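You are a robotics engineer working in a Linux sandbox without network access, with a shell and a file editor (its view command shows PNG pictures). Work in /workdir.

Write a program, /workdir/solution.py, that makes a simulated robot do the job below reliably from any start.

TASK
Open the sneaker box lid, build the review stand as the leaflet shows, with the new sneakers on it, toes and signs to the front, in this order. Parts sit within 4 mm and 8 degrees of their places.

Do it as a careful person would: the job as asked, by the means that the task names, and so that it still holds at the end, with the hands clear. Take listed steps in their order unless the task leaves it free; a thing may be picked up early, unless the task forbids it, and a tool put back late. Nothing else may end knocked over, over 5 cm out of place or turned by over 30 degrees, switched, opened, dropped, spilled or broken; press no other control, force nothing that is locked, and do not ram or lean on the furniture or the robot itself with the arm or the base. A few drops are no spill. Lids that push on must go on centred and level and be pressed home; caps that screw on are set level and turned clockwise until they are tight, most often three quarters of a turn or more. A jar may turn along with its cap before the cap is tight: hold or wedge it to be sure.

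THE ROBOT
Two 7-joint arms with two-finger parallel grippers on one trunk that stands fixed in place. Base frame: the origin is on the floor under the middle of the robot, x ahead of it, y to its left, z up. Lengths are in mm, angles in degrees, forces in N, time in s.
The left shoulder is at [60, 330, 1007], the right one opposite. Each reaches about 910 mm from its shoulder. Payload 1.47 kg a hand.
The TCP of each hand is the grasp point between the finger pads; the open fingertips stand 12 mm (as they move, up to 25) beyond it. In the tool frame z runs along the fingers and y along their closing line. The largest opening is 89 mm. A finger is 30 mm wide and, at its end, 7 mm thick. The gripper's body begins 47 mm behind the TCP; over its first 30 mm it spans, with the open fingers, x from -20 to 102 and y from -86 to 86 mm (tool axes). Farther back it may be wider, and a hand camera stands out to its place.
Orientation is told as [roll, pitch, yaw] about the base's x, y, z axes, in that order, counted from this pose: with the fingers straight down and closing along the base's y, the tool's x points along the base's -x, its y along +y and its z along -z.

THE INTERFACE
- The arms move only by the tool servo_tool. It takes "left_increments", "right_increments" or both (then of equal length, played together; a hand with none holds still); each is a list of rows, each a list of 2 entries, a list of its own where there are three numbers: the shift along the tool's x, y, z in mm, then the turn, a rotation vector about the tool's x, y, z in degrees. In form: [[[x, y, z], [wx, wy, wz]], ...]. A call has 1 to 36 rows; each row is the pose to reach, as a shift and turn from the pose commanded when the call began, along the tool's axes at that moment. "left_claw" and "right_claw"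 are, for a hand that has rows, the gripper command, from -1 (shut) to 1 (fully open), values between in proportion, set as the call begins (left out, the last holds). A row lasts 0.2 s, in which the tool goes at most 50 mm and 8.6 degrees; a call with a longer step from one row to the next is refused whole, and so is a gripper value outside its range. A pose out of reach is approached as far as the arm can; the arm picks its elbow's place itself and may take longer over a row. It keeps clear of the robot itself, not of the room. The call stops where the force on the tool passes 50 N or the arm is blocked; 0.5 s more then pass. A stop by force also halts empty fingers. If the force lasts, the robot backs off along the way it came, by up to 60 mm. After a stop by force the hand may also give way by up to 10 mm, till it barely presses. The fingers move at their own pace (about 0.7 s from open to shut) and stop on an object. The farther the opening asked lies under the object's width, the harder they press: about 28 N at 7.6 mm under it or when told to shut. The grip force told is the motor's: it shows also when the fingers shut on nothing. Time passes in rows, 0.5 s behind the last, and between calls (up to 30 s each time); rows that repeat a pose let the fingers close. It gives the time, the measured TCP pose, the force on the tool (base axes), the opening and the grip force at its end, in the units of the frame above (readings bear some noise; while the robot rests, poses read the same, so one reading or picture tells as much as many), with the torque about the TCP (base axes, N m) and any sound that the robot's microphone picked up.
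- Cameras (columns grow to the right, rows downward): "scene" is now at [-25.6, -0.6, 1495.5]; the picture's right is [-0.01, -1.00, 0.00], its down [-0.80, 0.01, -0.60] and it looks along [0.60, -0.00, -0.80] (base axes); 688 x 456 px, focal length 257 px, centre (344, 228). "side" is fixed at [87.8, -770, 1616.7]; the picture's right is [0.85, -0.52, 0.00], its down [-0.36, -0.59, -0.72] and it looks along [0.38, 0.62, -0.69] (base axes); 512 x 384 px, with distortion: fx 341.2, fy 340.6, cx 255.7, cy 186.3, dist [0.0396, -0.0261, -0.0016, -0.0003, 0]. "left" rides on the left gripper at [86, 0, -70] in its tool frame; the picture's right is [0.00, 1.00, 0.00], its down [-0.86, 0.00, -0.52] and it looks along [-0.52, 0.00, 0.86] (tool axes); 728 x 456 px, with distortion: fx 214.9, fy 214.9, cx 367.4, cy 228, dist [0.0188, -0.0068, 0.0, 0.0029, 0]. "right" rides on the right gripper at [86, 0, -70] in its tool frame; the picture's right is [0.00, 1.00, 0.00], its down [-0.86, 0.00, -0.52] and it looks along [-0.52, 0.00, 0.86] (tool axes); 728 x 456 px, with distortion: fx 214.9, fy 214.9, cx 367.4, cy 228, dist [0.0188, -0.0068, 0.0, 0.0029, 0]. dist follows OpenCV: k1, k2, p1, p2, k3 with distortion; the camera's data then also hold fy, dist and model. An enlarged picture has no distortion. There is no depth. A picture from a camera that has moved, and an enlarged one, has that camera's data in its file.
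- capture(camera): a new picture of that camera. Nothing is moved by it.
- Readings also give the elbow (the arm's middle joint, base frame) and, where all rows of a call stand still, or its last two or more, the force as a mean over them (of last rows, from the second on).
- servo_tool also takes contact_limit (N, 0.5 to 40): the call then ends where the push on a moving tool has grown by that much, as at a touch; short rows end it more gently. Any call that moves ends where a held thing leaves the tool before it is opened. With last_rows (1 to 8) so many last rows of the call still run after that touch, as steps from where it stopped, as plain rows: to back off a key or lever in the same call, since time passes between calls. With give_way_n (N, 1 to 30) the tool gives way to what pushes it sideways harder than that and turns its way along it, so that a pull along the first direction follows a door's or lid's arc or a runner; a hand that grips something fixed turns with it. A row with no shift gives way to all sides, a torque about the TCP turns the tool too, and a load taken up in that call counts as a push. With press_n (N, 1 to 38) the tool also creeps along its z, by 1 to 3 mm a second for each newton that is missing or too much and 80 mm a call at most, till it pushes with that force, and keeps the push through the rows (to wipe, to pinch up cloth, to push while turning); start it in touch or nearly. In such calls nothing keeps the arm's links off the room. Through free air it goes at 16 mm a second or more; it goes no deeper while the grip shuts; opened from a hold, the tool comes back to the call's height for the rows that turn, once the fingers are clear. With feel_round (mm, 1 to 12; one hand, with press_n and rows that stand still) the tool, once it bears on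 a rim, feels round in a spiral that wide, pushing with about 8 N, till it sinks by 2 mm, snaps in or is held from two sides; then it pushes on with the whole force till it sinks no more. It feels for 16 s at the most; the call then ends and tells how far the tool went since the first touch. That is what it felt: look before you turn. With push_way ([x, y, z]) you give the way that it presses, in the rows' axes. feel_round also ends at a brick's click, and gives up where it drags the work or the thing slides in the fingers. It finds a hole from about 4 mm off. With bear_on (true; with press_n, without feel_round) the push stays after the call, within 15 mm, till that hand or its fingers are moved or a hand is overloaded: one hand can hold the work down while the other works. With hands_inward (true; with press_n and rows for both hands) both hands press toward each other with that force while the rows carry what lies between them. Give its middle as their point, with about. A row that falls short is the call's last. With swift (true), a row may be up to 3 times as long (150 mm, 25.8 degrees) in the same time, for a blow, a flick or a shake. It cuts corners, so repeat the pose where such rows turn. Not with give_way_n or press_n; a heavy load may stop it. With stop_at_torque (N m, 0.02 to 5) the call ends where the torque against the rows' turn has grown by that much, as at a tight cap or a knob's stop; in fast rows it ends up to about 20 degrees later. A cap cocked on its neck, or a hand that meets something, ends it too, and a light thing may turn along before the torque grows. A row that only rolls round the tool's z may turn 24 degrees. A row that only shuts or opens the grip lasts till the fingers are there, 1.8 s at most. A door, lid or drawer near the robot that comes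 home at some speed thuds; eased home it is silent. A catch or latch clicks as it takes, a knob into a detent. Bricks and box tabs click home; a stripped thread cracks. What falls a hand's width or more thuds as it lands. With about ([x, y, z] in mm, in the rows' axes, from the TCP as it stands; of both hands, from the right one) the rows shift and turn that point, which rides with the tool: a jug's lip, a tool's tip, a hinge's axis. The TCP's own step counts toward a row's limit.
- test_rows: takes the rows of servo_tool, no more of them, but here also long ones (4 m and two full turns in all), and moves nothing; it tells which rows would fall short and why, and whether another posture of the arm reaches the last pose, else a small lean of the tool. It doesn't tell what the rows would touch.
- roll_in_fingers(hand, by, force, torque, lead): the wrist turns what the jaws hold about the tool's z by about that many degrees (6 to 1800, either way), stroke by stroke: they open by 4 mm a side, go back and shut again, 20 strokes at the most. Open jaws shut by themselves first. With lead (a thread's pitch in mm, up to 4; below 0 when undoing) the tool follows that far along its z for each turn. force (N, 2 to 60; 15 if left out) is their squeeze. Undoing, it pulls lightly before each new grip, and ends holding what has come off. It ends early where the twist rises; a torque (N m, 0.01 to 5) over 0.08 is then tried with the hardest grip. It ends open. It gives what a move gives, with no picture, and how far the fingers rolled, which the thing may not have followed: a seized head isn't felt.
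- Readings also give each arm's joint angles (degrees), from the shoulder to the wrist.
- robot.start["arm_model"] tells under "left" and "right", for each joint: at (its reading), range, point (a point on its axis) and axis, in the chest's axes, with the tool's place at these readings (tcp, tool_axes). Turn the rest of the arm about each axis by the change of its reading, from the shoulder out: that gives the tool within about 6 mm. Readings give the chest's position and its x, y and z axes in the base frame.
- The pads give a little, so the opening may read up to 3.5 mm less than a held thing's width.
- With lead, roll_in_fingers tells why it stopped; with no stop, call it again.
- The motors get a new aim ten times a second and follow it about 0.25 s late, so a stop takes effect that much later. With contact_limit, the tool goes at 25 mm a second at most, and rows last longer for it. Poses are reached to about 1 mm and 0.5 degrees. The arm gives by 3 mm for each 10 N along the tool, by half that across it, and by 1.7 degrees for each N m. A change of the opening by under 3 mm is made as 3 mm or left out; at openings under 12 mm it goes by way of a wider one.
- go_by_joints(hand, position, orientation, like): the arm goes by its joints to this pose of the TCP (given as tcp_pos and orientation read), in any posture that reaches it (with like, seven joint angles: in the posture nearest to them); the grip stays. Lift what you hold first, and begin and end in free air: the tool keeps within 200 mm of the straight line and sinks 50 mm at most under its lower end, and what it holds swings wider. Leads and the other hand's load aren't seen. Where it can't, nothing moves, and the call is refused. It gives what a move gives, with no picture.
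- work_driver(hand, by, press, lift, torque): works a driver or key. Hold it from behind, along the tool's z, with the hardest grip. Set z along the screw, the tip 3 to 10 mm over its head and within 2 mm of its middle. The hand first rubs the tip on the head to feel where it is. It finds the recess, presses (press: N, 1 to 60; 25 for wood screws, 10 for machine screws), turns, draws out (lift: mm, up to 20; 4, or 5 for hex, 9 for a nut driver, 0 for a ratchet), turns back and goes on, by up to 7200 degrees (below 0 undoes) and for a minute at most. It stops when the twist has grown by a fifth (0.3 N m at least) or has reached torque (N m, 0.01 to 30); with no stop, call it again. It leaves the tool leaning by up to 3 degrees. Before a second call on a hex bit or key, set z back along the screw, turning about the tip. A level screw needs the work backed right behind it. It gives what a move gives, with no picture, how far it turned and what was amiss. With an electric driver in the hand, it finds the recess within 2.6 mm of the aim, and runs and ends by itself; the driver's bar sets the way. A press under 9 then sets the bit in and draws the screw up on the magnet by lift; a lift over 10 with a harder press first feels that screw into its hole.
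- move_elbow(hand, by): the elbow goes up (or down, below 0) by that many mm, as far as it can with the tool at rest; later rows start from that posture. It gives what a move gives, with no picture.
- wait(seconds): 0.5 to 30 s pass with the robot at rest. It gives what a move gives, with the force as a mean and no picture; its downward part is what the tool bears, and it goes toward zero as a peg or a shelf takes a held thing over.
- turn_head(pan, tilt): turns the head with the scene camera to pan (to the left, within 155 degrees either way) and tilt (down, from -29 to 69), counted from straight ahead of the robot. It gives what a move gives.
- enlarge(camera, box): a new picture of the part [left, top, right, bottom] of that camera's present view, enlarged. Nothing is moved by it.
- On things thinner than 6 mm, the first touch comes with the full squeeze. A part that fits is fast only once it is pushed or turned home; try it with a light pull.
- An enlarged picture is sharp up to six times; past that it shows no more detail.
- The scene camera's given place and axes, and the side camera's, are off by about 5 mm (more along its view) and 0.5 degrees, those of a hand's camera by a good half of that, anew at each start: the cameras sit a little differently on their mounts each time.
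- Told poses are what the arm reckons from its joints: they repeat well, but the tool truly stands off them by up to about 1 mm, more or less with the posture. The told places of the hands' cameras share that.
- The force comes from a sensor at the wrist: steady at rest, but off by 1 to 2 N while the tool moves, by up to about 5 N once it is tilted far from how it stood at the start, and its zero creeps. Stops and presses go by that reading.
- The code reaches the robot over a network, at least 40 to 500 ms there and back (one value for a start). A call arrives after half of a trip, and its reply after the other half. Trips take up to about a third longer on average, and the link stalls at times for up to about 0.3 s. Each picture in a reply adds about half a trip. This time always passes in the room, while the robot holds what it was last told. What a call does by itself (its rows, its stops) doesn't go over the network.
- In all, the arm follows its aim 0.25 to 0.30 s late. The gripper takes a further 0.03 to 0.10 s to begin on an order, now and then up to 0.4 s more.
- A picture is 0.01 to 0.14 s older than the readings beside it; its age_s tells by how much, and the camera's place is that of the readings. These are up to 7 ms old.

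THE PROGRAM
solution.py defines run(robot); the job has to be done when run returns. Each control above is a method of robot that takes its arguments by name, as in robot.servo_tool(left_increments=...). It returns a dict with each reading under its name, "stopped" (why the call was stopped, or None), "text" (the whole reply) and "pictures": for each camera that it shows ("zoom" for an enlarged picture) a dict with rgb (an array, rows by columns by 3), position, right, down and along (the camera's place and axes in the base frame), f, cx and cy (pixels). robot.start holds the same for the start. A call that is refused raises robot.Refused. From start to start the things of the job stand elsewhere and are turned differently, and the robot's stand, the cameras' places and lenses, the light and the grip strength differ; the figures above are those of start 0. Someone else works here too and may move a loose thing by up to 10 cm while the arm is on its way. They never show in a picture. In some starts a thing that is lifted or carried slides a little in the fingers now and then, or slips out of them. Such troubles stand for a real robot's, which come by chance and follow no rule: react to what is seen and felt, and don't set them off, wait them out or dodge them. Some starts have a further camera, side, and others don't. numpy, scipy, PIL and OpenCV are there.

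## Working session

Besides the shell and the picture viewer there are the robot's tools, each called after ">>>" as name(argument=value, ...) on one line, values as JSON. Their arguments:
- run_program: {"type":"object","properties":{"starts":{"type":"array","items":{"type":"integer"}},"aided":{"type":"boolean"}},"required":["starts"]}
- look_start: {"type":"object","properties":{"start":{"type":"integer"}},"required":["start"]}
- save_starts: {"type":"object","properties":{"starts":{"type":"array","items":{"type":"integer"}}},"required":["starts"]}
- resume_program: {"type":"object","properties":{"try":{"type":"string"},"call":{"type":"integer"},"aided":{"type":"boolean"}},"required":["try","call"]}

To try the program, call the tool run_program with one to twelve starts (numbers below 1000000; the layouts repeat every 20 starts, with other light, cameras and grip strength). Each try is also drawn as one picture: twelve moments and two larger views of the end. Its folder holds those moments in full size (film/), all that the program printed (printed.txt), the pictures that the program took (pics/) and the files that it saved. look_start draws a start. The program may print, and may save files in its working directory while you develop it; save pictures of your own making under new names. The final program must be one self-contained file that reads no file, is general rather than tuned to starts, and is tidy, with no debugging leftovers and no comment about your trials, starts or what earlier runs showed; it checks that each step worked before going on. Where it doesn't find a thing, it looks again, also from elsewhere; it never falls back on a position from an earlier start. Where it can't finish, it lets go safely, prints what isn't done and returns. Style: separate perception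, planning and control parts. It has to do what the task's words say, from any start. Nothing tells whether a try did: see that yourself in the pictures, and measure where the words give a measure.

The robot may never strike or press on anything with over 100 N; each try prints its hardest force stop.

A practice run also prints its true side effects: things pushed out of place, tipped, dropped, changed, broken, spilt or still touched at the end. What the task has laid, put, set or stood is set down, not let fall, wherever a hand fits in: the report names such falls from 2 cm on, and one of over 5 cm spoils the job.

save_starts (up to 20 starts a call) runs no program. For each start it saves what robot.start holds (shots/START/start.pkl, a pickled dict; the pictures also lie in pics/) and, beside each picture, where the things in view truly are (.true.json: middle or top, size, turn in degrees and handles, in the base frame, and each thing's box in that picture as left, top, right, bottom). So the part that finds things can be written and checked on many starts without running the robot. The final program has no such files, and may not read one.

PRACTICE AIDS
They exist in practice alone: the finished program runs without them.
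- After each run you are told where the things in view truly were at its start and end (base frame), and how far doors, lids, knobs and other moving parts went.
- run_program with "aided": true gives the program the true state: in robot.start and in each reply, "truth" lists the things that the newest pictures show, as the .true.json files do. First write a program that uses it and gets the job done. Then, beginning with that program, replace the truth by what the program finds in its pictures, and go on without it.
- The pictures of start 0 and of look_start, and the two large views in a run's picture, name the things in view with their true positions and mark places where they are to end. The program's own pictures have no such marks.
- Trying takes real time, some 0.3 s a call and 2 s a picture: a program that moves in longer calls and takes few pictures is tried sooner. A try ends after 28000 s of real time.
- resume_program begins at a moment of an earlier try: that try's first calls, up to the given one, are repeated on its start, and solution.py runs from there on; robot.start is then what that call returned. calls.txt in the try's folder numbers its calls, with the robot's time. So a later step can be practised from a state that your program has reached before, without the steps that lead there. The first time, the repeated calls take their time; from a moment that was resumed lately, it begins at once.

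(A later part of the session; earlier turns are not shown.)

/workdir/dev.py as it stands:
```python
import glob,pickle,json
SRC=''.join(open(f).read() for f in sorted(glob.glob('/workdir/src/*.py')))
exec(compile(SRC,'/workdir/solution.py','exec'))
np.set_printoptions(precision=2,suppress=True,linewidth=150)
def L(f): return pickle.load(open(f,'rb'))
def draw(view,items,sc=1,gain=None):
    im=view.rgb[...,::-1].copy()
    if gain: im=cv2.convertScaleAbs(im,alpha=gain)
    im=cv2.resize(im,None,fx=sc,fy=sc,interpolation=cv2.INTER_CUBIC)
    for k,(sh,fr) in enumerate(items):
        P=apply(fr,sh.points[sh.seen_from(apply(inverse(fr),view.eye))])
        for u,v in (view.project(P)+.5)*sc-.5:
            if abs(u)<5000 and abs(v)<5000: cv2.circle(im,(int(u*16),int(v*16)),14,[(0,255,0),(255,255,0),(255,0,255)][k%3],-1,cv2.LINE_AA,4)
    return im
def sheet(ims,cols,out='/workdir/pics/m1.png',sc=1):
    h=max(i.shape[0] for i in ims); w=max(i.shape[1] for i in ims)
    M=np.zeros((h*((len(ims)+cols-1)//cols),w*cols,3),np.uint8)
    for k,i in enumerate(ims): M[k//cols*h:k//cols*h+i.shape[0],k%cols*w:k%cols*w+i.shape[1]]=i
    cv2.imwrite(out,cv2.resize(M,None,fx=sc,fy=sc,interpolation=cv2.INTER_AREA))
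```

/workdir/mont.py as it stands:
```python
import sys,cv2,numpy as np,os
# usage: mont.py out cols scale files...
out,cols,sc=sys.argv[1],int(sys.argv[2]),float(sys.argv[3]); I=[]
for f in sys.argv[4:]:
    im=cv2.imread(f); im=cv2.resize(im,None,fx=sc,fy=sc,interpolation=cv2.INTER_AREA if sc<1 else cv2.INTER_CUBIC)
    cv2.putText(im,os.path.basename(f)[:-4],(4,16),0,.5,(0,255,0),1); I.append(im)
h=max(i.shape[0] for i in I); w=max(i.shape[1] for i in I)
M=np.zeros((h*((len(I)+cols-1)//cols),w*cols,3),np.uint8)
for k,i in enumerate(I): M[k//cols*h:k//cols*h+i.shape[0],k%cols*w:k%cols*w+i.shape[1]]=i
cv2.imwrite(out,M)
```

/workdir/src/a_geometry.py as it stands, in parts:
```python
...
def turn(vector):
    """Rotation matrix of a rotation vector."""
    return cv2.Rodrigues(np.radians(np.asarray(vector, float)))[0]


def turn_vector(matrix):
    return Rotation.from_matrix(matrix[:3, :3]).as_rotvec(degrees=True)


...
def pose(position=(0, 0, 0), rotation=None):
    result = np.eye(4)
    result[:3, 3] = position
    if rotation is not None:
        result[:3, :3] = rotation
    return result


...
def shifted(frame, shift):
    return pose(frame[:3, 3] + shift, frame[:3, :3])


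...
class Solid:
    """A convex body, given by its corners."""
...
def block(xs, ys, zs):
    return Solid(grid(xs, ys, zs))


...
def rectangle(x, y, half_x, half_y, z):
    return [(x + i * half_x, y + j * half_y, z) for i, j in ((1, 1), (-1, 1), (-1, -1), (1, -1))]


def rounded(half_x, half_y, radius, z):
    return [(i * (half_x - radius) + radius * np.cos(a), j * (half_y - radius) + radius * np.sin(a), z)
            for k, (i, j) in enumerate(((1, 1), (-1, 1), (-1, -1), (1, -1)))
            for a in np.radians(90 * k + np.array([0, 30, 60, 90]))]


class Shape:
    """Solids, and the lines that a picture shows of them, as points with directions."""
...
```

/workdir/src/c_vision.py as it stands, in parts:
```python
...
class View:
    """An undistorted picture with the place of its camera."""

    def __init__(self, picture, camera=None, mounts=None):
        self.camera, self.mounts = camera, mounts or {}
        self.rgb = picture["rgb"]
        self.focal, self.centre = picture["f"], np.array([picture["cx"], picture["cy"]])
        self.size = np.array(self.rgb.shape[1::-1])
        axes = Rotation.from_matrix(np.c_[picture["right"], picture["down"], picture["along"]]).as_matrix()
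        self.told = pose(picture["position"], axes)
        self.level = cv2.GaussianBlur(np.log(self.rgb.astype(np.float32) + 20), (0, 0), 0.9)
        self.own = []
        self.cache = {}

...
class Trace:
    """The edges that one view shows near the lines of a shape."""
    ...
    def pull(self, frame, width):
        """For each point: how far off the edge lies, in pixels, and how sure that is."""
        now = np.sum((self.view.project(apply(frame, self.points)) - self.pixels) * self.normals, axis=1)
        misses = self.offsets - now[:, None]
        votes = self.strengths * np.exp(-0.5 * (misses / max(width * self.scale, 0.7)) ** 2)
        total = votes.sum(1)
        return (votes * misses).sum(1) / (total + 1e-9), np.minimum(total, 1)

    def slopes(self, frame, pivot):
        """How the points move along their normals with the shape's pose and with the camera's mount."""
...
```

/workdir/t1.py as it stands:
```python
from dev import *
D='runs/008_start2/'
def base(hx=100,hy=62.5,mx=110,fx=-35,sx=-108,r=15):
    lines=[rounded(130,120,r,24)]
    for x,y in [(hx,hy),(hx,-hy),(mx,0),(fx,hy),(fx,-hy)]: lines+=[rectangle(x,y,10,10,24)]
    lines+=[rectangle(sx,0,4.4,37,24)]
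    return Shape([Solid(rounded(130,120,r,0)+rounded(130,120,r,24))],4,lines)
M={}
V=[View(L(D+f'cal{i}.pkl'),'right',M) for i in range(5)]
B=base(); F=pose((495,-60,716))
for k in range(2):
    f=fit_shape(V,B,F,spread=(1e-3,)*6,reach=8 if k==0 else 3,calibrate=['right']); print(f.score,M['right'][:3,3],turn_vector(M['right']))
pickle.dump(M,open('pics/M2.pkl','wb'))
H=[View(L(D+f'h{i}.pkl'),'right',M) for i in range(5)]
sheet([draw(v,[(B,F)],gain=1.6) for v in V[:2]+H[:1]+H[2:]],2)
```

View /workdir/pics/m1.png

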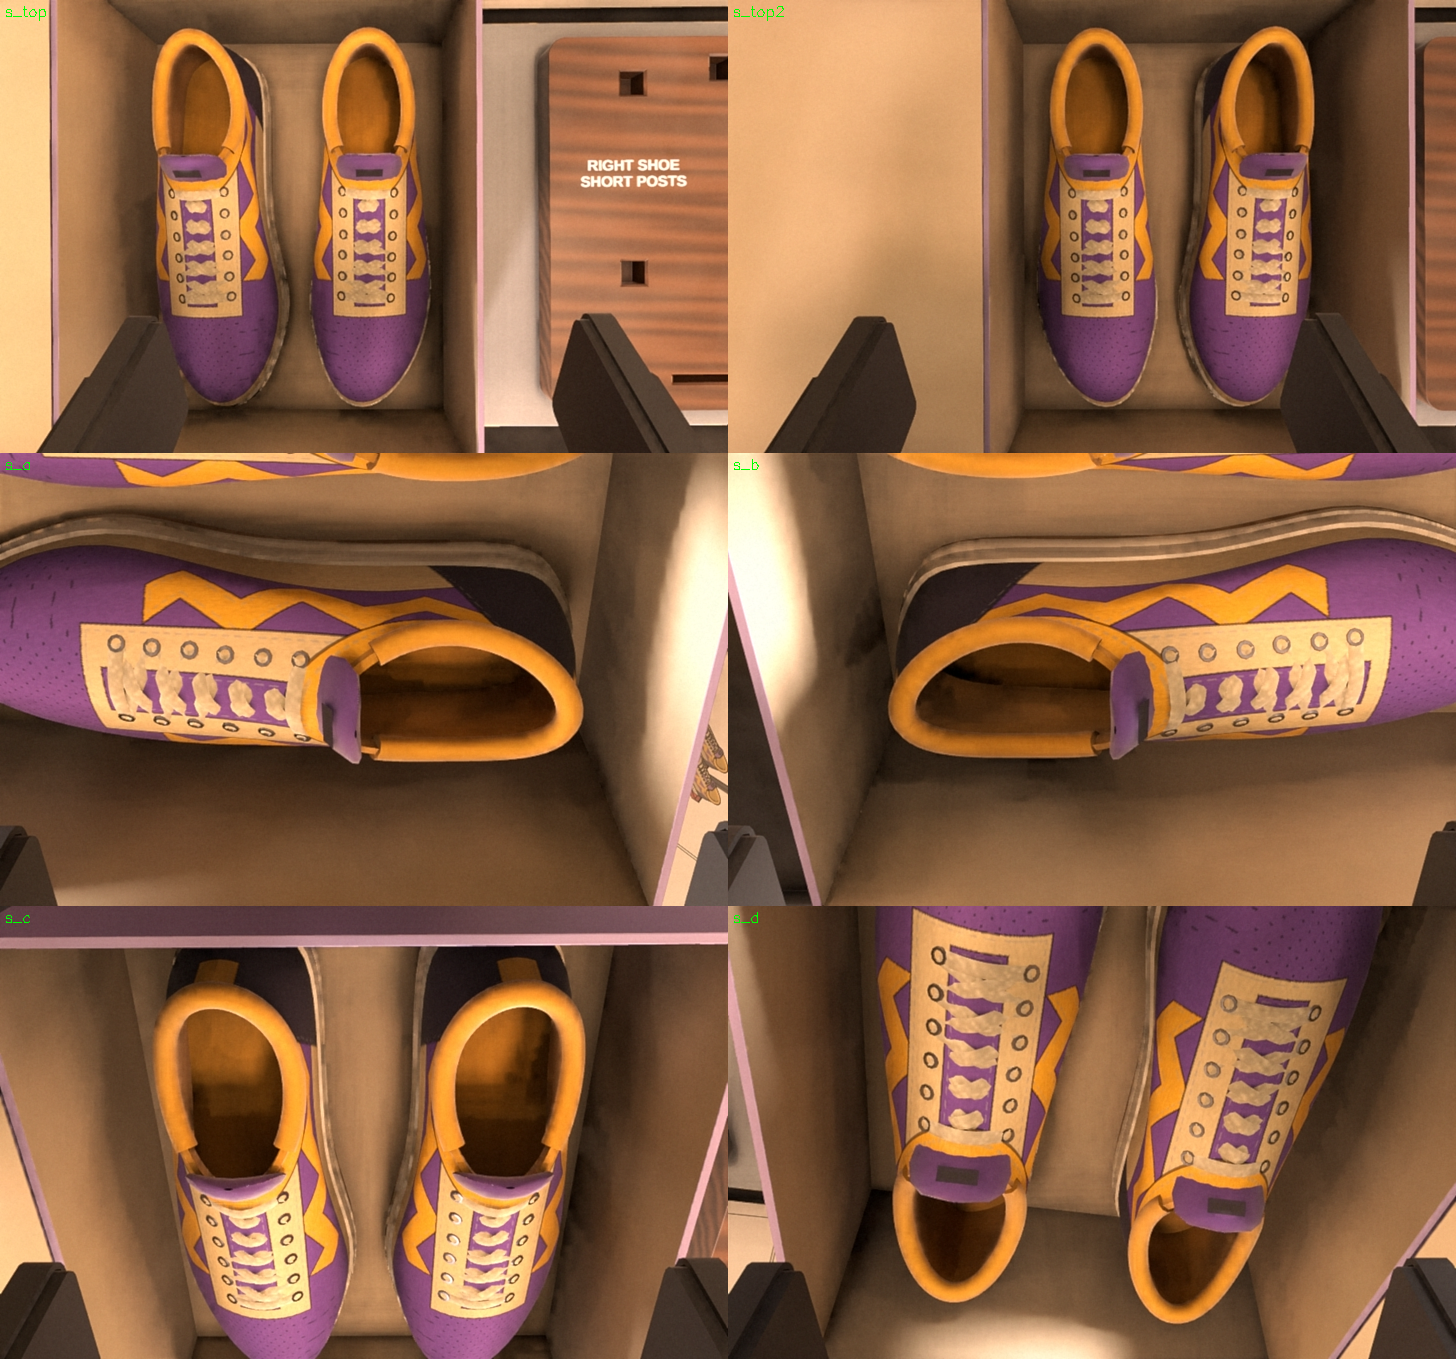

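```bash
cd /workdir; sed -i 's/def __init__(self, picture, camera=None, mounts=None):/def __init__(self, picture, camera, mounts):/; s/self.camera, self.mounts = camera, mounts or {}/self.camera, self.mounts = camera, mounts/' src/c_vision.py; python3 t1.py
```

```text
0.6070967049551326 [-1.99 -0.82  6.28] [ 0.06 -0.16  0.19]
0.6085002474260763 [-2.02 -0.97  6.38] [ 0.03 -0.15  0.21]
```

View /workdir/pics/m1.png

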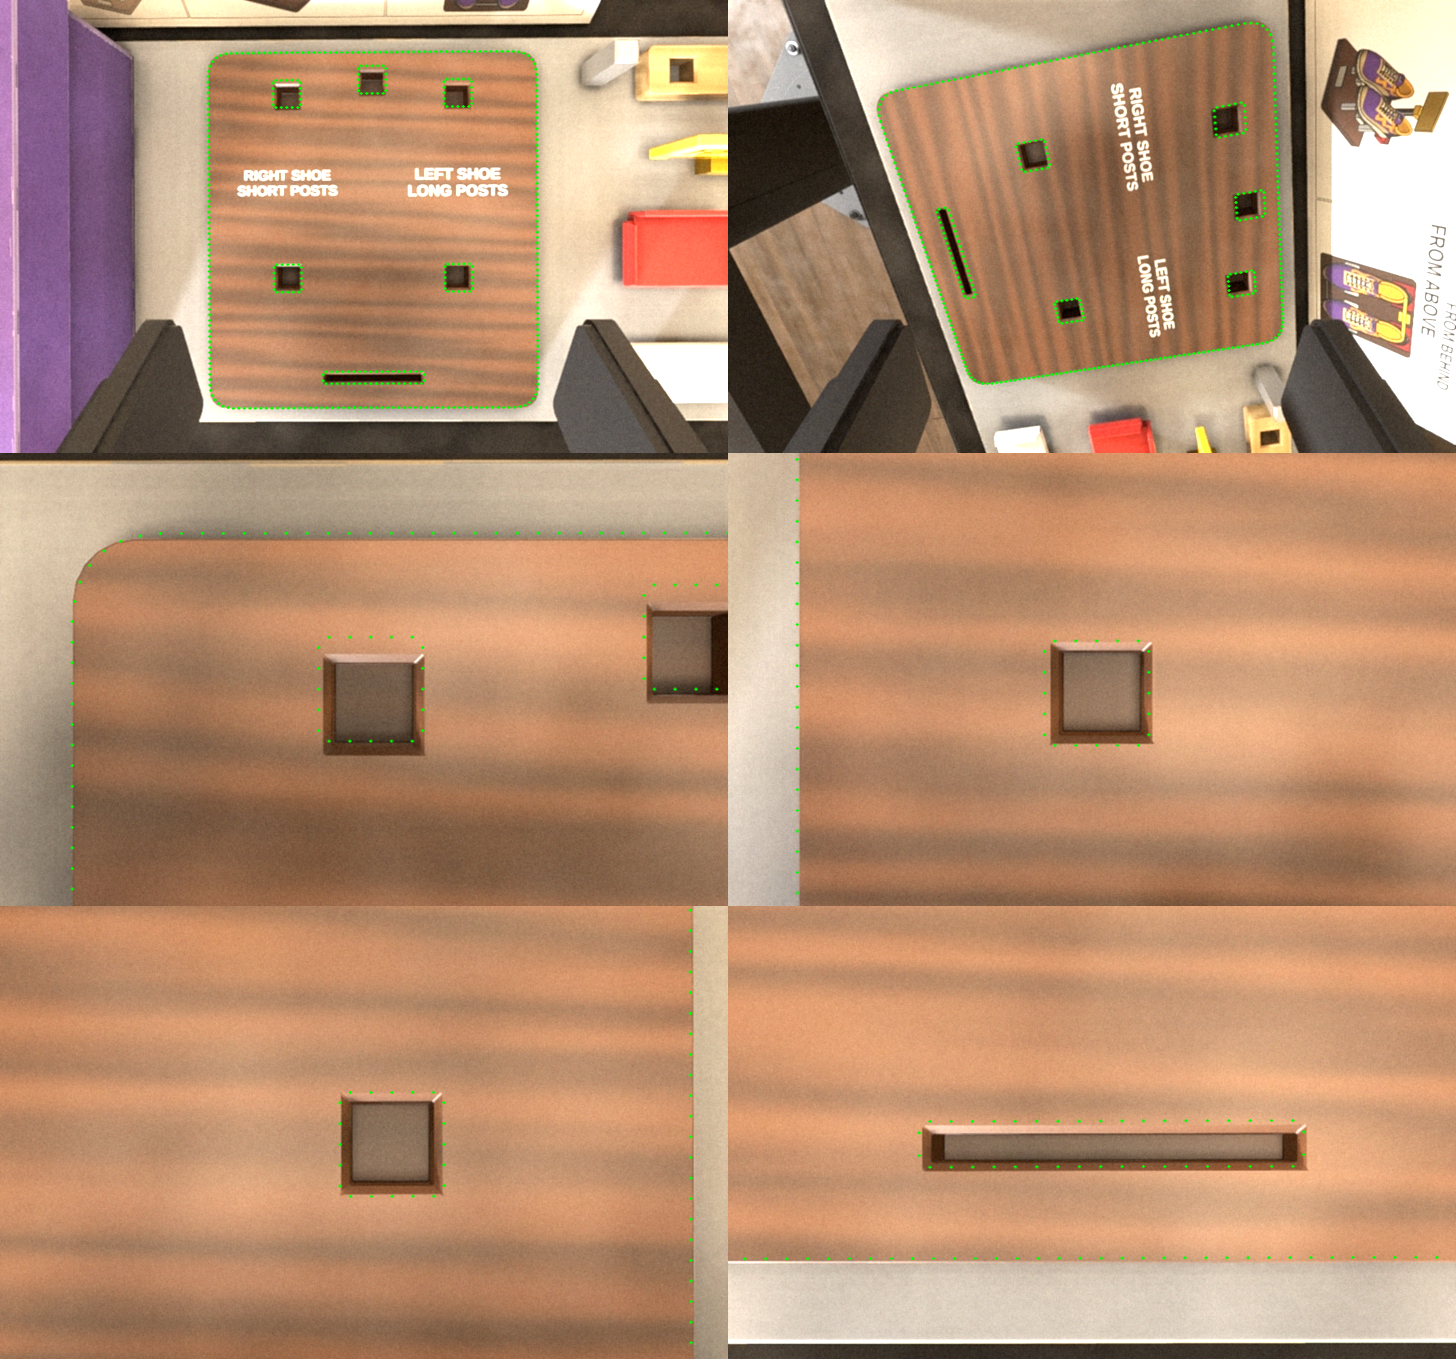

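```bash
cd /workdir; cat >> dev.py <<'E'
def fit_dims(groups,maker,par,free,calibrate=(),stages=(3,2,1.2,.8,.6),viewfree=0.,quiet=False):
    """groups: list of (views, frame); maker(**par)->Shape"""
    par=dict(par); names=list(calibrate); allv=[v for g in groups for v in g[0]]
    for w in stages:
      for it in range(3):
        S=maker(**par); D=[]
        for k in free:
            for e in (1e-3,-1e-3):
                S2=maker(**{**par,k:par[k]+e})
                if len(S2.points)==len(S.points):
                    from scipy.spatial import cKDTree
                    D.append((S2.points[cKDTree(S2.points).query(S.points)[1]]-S.points)/e); break
            else: D.append(0*S.points)
        n=len(free)+6*len(names); N=n+3*len(allv); A=np.eye(N)*1e-2; b=np.zeros(N); sup=[]
        for i,nm in enumerate(names): A[len(free)+6*i:len(free)+6*i+6,len(free)+6*i:len(free)+6*i+6]+=np.diag([.1]*3+[5]*3)
        A[n:,n:]+=np.eye(N-n)*(1/max(viewfree,1e-3)**2); vi=0
        for views,F in groups:
          for v in views:
            vi+=1; Fv=shifted(F,getattr(v,'off',0))
            t=Trace(v,S,Fv,(),2*w)
            if not len(t.points): continue
            idx=cKDTree(S.points).query(t.points)[1] if free else None
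            m,wt=t.pull(Fv,w*.6); bp,bm=t.slopes(Fv,F[:3,3]); J=np.zeros((len(m),N))
            for j,d in enumerate(D): J[:,j]=np.sum(bp[:,:3]*(d[idx]@F[:3,:3].T),1)
            for i,nm in enumerate(names): J[:,len(free)+6*i:len(free)+6*i+6]=bm*(nm==v.camera)
            J[:,n+3*vi-3:n+3*vi]=bp[:,:3]; b[n+3*vi-3:n+3*vi]-=getattr(v,'off',np.zeros(3))/max(viewfree,1e-3)**2
            wt2=wt/(.3*t.scale+.3)**2; A+=J.T@(J*wt2[:,None]); b+=J.T@(wt2*m); sup.append(wt.mean())
        s=np.linalg.solve(A,b)
        for j,k in enumerate(free): par[k]+=s[j]
        for i,nm in enumerate(names):
            c=s[len(free)+6*i:len(free)+6*i+6]; m=allv[0].mounts; m[nm]=m.get(nm,np.eye(4))@pose(c[:3],turn(c[3:]))
        for i,v in enumerate(allv): v.off=getattr(v,'off',0)+s[n+3*i:n+3*i+3]
    if not quiet: print({k:round(float(par[k]),2) for k in free},np.round(sup,2))
    return par
E
cat > t1.py <<'E'
from dev import *
D='runs/008_start2/'
def base(hx=98,hy=62,mx=108,fx=-35,sx=-108,r=14,c=9.7,sw=4.2,sl=36.7,X=130,Y=120,i=8.3,d=2):
    lines=[rounded(X,Y,r,24)]
    for x,y in [(hx,hy),(hx,-hy),(mx,0),(fx,hy),(fx,-hy)]: lines+=[rectangle(x,y,c,c,24)]
    lines+=[rectangle(sx,0,sw,sl,24)]
    return Shape([Solid(rounded(130,120,r,0)+rounded(130,120,r,24))],4,lines)
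M={'right':pose((-2,-1,3))}
V=[View(L(D+f'cal{i}.pkl'),'right',M) for i in range(5)]
H=[View(L(D+f'h{i}.pkl'),'right',M) for i in range(5)]
F=pose((495,-60,716))
P=dict(hx=97.5,hy=62,mx=108,fx=-35,sx=-108,r=14,c=9.7,sw=4.2,sl=36.7,X=130,Y=120)
P=fit_dims([(V+H,F)],base,P,['hx','hy','mx','fx','sx'],['right'],viewfree=.5,stages=(5,3,2,1.2,.8))
print(M['right'][:3,3],turn_vector(M['right']))
P=fit_dims([(V+H,F)],base,P,['hx','hy','mx','fx','sx','r','c','sw','sl'],['right'],viewfree=.5,stages=(1,.6,.5))
print(M['right'][:3,3],turn_vector(M['right'])); print(np.array([v.off for v in V+H]))
pickle.dump(M,open('pics/M2.pkl','wb'))
B=base(**P)
sheet([draw(v,[(B,shifted(F,v.off))],gain=1.6) for v in H[:1]+H[4:]],2)
E
python3 t1.py; cd runs/008_start2;  python3 ../../mont.py ../../pics/m2.png 2 1 leaf0.png leaf1.png leaf2.png leaf3.png post1.png heel3.png
```

```text
{'hx': 98.41, 'hy': 62.28, 'mx': 108.47, 'fx': -33.22, 'sx': -106.43} [0.79 0.76 0.72 0.55 0.69 0.78 0.97 1.   0.99 0.85]
[-1.72 -1.47  6.78] [ 0.02 -0.25  0.21]
{'hx': 98.49, 'hy': 62.3, 'mx': 108.52, 'fx': -33.2, 'sx': -106.43, 'r': 11.74, 'c': 9.62, 'sw': 3.99, 'sl': 36.94} [0.83 0.79 0.78 0.57 0.71 0.68 0.93 0.96 0.95 0.78]
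[-1.6  -1.55  6.74] [ 0.   -0.27  0.2 ]
[[ 0.14  0.17 -0.36]
 [-0.58  0.32 -0.71]
 [-0.03 -0.09 -0.74]
 [ 0.94  0.47 -0.56]
 [-1.1  -0.04 -0.23]
 [ 0.4  -0.16 -0.06]
 [-0.94  0.18  0.21]
 [-1.2  -0.59  0.38]
 [-1.1  -0.17  0.56]
 [-0.11 -0.5   0.21]]
```

View /workdir/pics/m2.png

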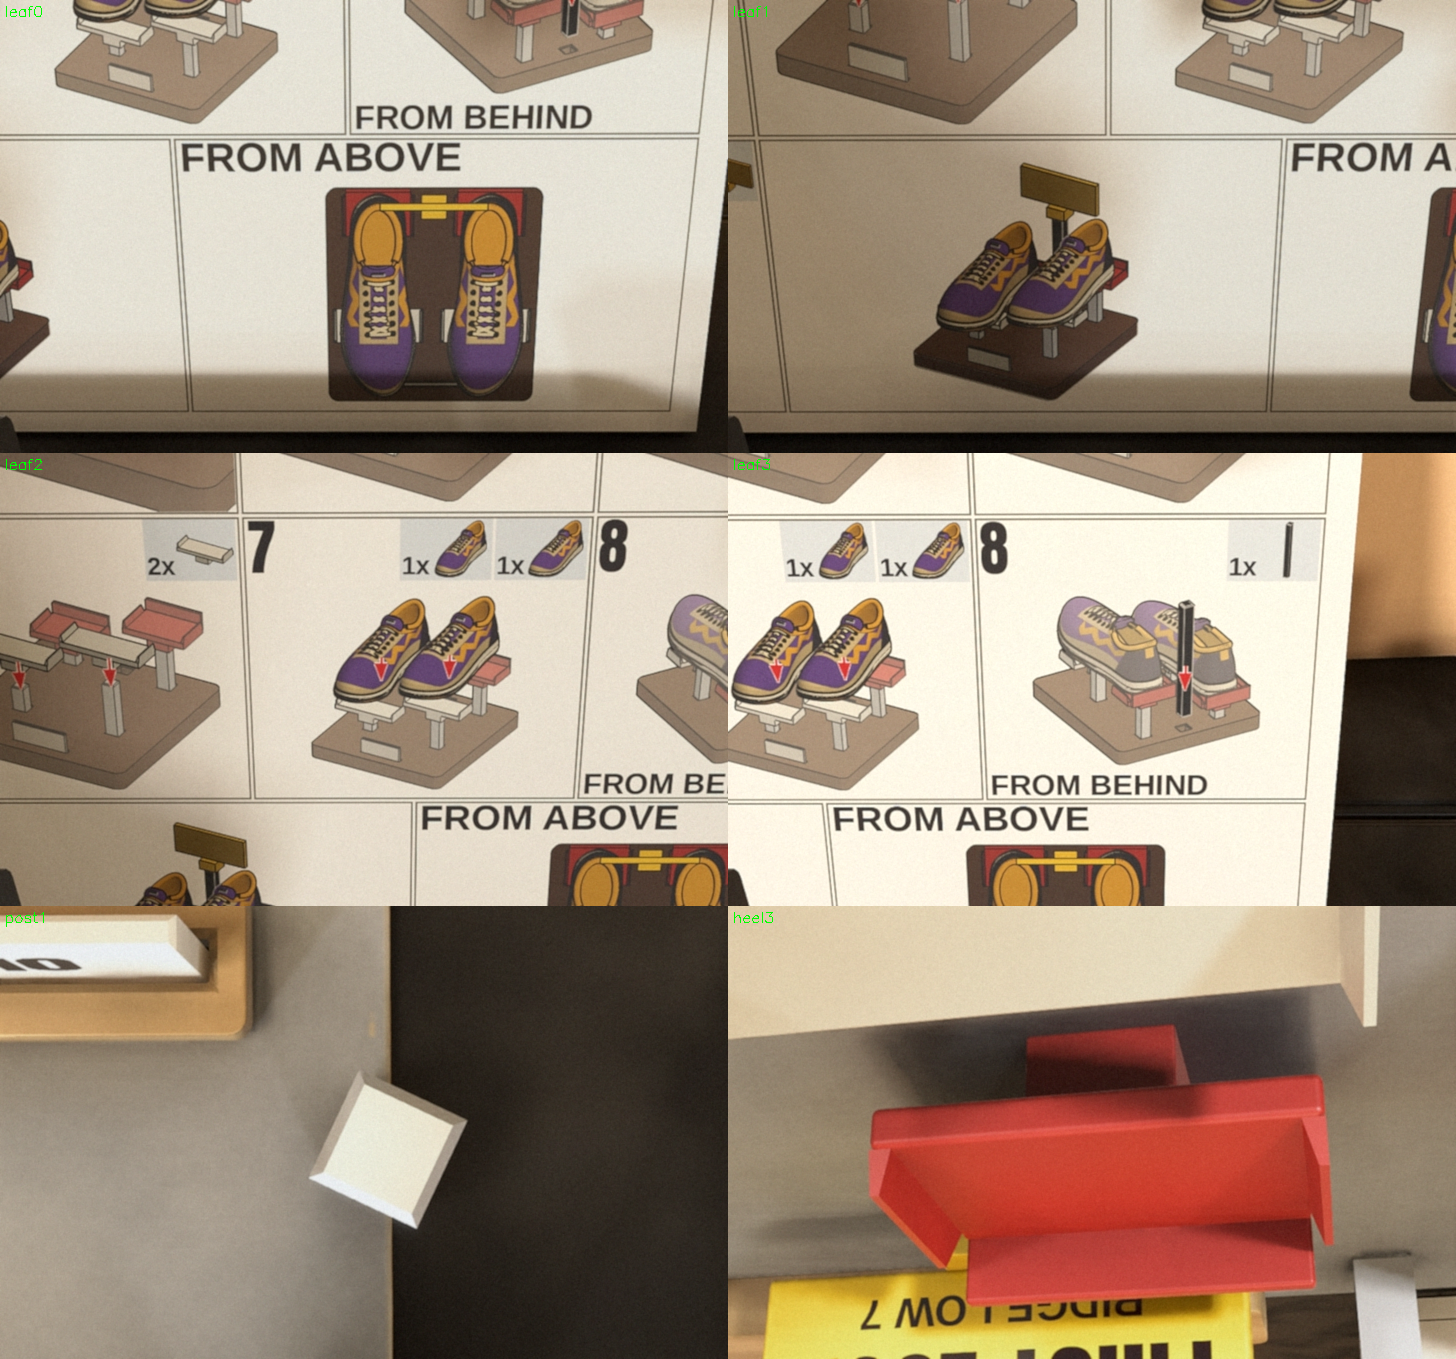

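```bash
cd /workdir; cat > t1.py <<'E'
from dev import *
D='runs/008_start2/';E='runs/004_start2/'
def base(hx=98,hy=62,mx=108,fx=-35,sx=-108,r=14,c=9.7,sw=4.2,sl=36.7,X=130,Y=120,i=8.3,d=2):
    lines=[rounded(X,Y,r,24)]
    for x,y in [(hx,hy),(hx,-hy),(mx,0),(fx,hy),(fx,-hy)]: lines+=[rectangle(x,y,c,c,24)]
    lines+=[rectangle(sx,0,sw,sl,24)]
    return Shape([Solid(rounded(130,120,r,0)+rounded(130,120,r,24))],4,lines)
M={'right':pose((-2,-1,6))}
V=[View(L(D+f'cal{i}.pkl'),'right',M) for i in range(5)]
H=[View(L(D+f'h{i}.pkl'),'right',M) for i in range(5)]+[View(L(E+n+'.pkl'),'right',M) for n in('base_top','hole_top')]
F=pose((495,-60,716))
P=dict(hx=98,hy=62,mx=108,fx=-33,sx=-106,r=12,c=9.6,sw=4,sl=36.7,X=130,Y=120)
P=fit_dims([(V+H,F)],base,P,['X','Y','c','sw','sl'],['right'],viewfree=.5,stages=(3,2,1.2,.8,.5))
print(M['right'][:3,3],turn_vector(M['right'])); print(np.array([v.off for v in V+H]).T)
pickle.dump(M,open('pics/M2.pkl','wb'))
def G(*n,D=E): return [View(L(D+k+'.pkl'),'right',M) for k in n]
def lip(x0,x1,y,yi,yt,z0,z1,s,dx): return Solid([(x,s*yy,z) for x,yy,z in [(x0,y,z0),(x1,y,z0),(x0,yi,z0),(x1,yi,z0),(x0+dx,y,z1),(x1-dx,y,z1),(x0+dx,yt,z1),(x1-dx,yt,z1)]])
def toe(s=14,zs=18,zp=25,zt=33,x=21,y=52,yi=48,yt=50.5,dx=2):
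    return Shape([block((-s,s),(-s,s),(0,zs)),block((-x,x),(-y,y),(zs,zp))]+[lip(-x,x,y,yi,yt,zp,zt,k,dx) for k in(1,-1)],2)
def heel(s=14,zs=18,zp=25,zt=33,x0=-24,x1=24,y=40,yi=36,yt=38.5,dx=2,w0=27,w1=31,wy=36,wz=39,wb=18):
    return Shape([block((-s,s),(-s,s),(0,zs)),block((x0,x1),(-y,y),(zs,zp)),block((x1-1,w0+1),(-yi,yi),(zs,zp)),block((w0,w1),(-wy,wy),(wb,wz))]+[lip(x0,x1,y,yi,yt,zp,zt,k,dx) for k in(1,-1)],2)
def sign(s=14,zs=17,t=4,y=60,z0=17,z1=67): return Shape([block((-s,s),(-s,s),(0,zs)),block((-t,t),(-y,y),(z0,z1))],2)
import inspect
def dflt(f): return {k:v.default for k,v in inspect.signature(f).parameters.items()}
ims=[]
for f,views,F in((toe,G('toe_top','toe_a','toe_b'),pose((390,-290,716))),(heel,G('heel_top','heel_a','toe_b','sign_b')+G('heel3',D=D),pose((477,-285,716))),(sign,G('sign_a','sign_b','sign_top'),pose((551,-325,716)))):
    P=dflt(f); P=fit_dims([(views,F)],f,P,[k for k in P if k not in('z0',)],viewfree=.7,stages=(2,1.5,1,.7,.5)); print(np.array([v.off for v in views]).T)
    ims+=[draw(v,[(f(**P),shifted(F,v.off))]) for v in (views[1],views[-1])]
sheet(ims,2)
E
python3 t1.py
```

```text
{'X': 129.94, 'Y': 119.71, 'c': 8.64, 'sw': 4.07, 'sl': 34.92} [0.75 0.8  0.76 0.63 0.73 0.7  0.79 0.84 0.8  0.8  0.69 0.6 ]
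[-1.18 -0.19  6.83] [ 0.22 -0.35  0.19]
[[ 0.16 -0.75 -0.04  0.76 -2.47 -0.08 -1.12 -0.69 -0.51 -0.82 -0.07  0.07]
 [ 0.26  0.57 -0.16  0.88  0.17 -0.04 -0.6  -0.21 -0.75 -0.49 -0.21 -0.19]
 [ 0.01 -0.5  -0.5   0.22  0.59  0.06 -0.99 -0.3  -0.06 -0.04  0.27 -0.6 ]]
{'s': 13.9, 'zs': 17.76, 'zp': 24.57, 'zt': 32.9, 'x': 20.88, 'y': 52.21, 'yi': 48.23, 'yt': 50.5, 'dx': 3.19} [0.79 0.87 0.77]
[[-0.41  0.03  0.2 ]
 [-0.71 -0.17 -0.62]
 [-0.24  0.61  0.65]]
{'s': 13.95, 'zs': 17.64, 'zp': 24.75, 'zt': 32.99, 'x0': -24.25, 'x1': 22.96, 'y': 40.06, 'yi': 36.09, 'yt': 38.37, 'dx': 3.02, 'w0': 26.64, 'w1': 30.15, 'wy': 35.84, 'wz': 38.82, 'wb': 21.64} [0.92 0.77 0.83 0.85 0.87]
[[ 0.13  0.38  0.47  0.7  -0.29]
 [-0.06 -0.28 -0.6  -0.05  0.08]
 [ 0.1  -0.09  0.58  0.78  0.38]]
{'s': 13.97, 'zs': 16.23, 't': 4.0, 'y': 59.85, 'z1': 66.0} [0.87 0.72 0.89]
[[-0.47  0.98 -0.37]
 [-0.55 -0.33  0.03]
 [-0.08  1.03  0.88]]
```

View /workdir/pics/m1.png

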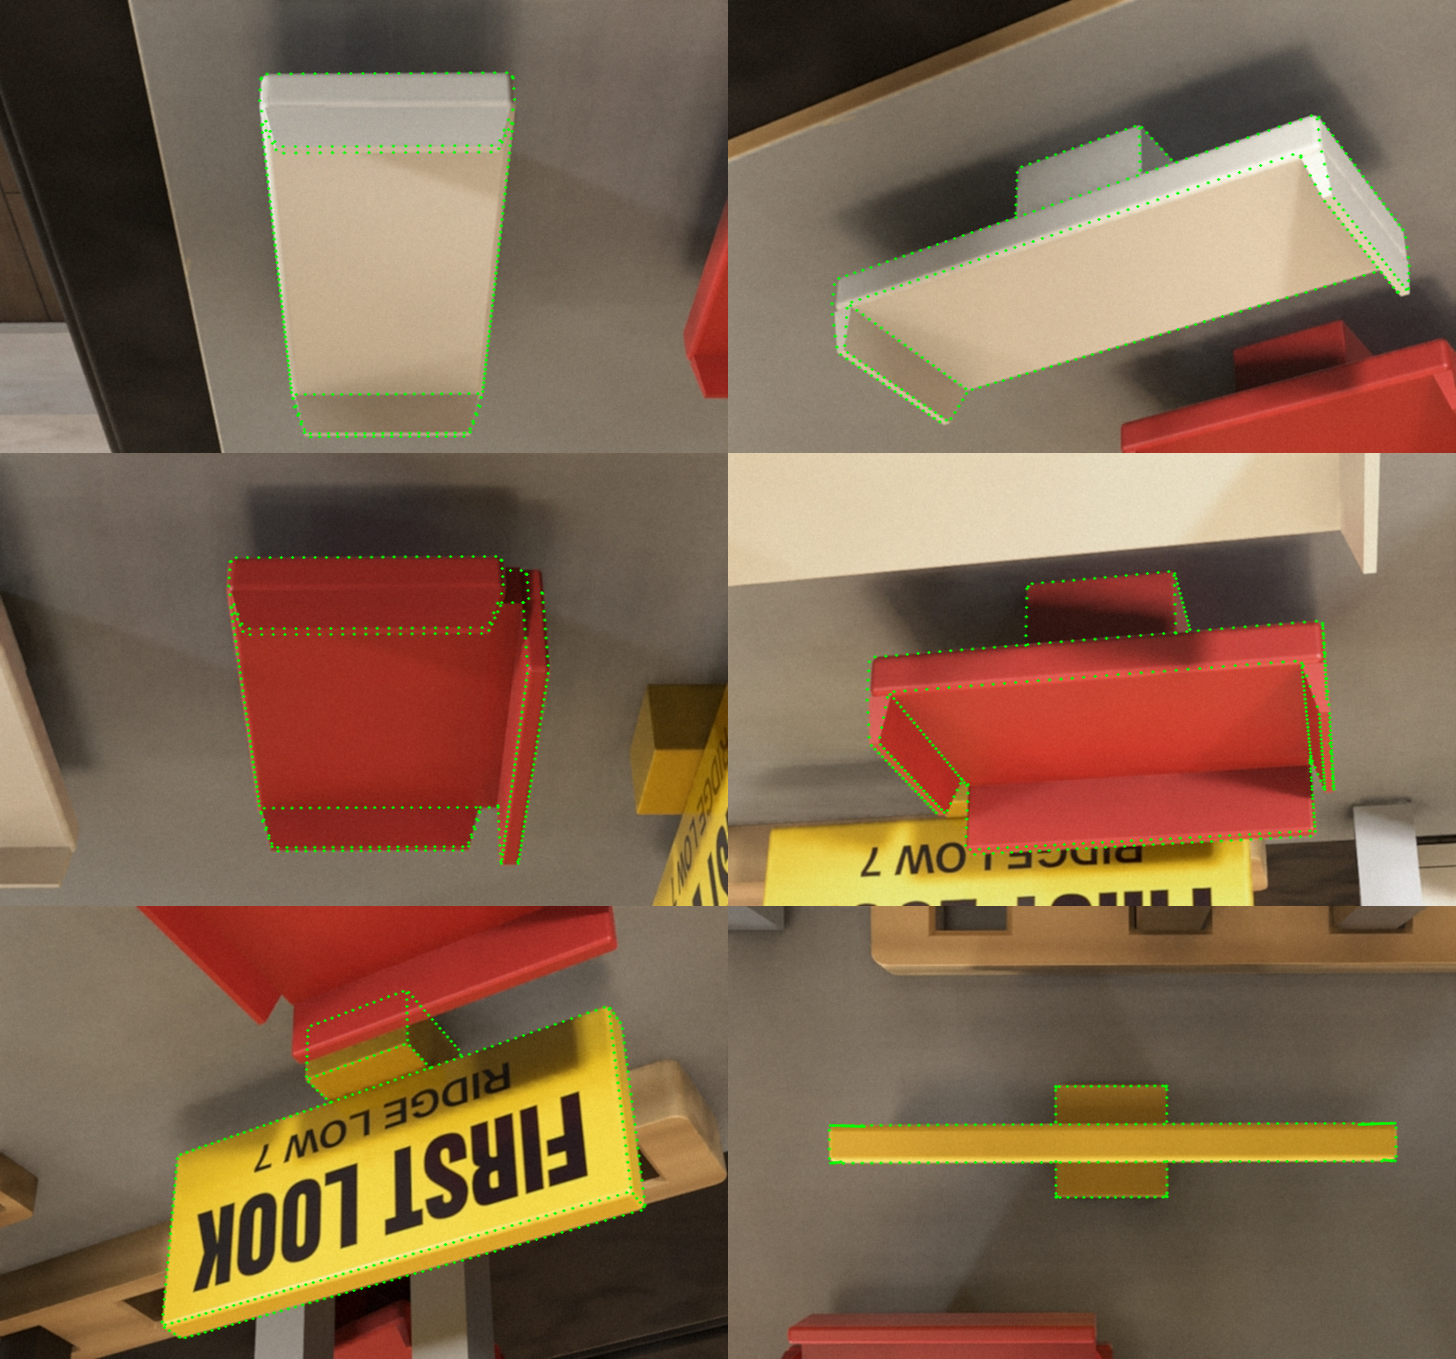

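```bash
cd /workdir && ls -la . src exp runs pics | head -120
```

```text
.:
total 68
drwxr-xr-x  8 agent agent 4096 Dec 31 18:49 .
drwxr-xr-x 22 root  root  4096 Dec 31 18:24 ..
-rw-r--r--  1 agent agent   39 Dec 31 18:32 b.sh
-rw-r--r--  1 agent agent 3204 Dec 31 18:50 dev.py
drwxr-xr-x  2 agent agent 4096 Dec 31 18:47 exp
-rw-r--r--  1 agent agent  990 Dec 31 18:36 meas.py
-rw-r--r--  1 agent agent  584 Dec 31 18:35 mont.py
drwxr-xr-x  2 agent agent 4096 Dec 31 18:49 pics
drwxr-xr-x  9 agent agent 4096 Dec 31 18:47 runs
drwxr-xr-x 22 agent agent 4096 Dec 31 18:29 shots
-rw-r--r--  1 agent agent  361 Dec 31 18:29 show_truth.py
-rw-r--r--  1 agent agent 4917 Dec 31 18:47 solution.py
drwxr-xr-x  2 agent agent 4096 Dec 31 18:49 src
drwxr-xr-x  3 agent agent 4096 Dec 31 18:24 start0
-rw-r--r--  1 agent agent 2330 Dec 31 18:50 t1.py

exp:
total 32
drwxr-xr-x 2 agent agent 4096 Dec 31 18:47 .
drwxr-xr-x 8 agent agent 4096 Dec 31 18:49 ..
-rw-r--r-- 1 agent agent  769 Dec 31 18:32 e1.py
-rw-r--r-- 1 agent agent 1340 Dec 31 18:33 e2.py
-rw-r--r-- 1 agent agent  887 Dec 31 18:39 e3.py
-rw-r--r-- 1 agent agent 1018 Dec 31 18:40 e4.py
-rw-r--r-- 1 agent agent 1074 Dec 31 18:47 e5.py
-rw-r--r-- 1 agent agent 3843 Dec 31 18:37 lib.py

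pics:
total 18480
drwxr-xr-x 2 agent agent    4096 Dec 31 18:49 .
drwxr-xr-x 8 agent agent    4096 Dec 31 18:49 ..
-rw-r--r-- 1 agent agent     289 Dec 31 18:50 M2.pkl
-rw-r--r-- 1 agent agent 4781773 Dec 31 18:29 all0.png
-rw-r--r-- 1 agent agent 4950649 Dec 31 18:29 all1.png
-rw-r--r-- 1 agent agent 1766819 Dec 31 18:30 leaf.png
-rw-r--r-- 1 agent agent 2732629 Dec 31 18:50 m1.png
-rw-r--r-- 1 agent agent 2934767 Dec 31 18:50 m2.png
-rw-r--r-- 1 agent agent 1731227 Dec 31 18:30 zz.png

runs:
total 36
drwxr-xr-x 9 agent agent 4096 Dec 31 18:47 .
drwxr-xr-x 8 agent agent 4096 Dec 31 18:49 ..
drwxr-xr-x 4 agent agent 4096 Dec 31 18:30 002_start0
drwxr-xr-x 4 agent agent 4096 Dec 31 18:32 003_start2
drwxr-xr-x 4 agent agent 4096 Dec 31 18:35 004_start2
drwxr-xr-x 4 agent agent 4096 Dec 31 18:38 005_start2
drwxr-xr-x 4 agent agent 4096 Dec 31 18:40 006_start2
drwxr-xr-x 4 agent agent 4096 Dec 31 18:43 007_start2
drwxr-xr-x 4 agent agent 4096 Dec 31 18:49 008_start2

src:
total 24
drwxr-xr-x 2 agent agent 4096 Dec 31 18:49 .
drwxr-xr-x 8 agent agent 4096 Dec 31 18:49 ..
-rw-r--r-- 1 agent agent 6736 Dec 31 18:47 a_geometry.py
-rw-r--r-- 1 agent agent 7572 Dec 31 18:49 c_vision.py
```

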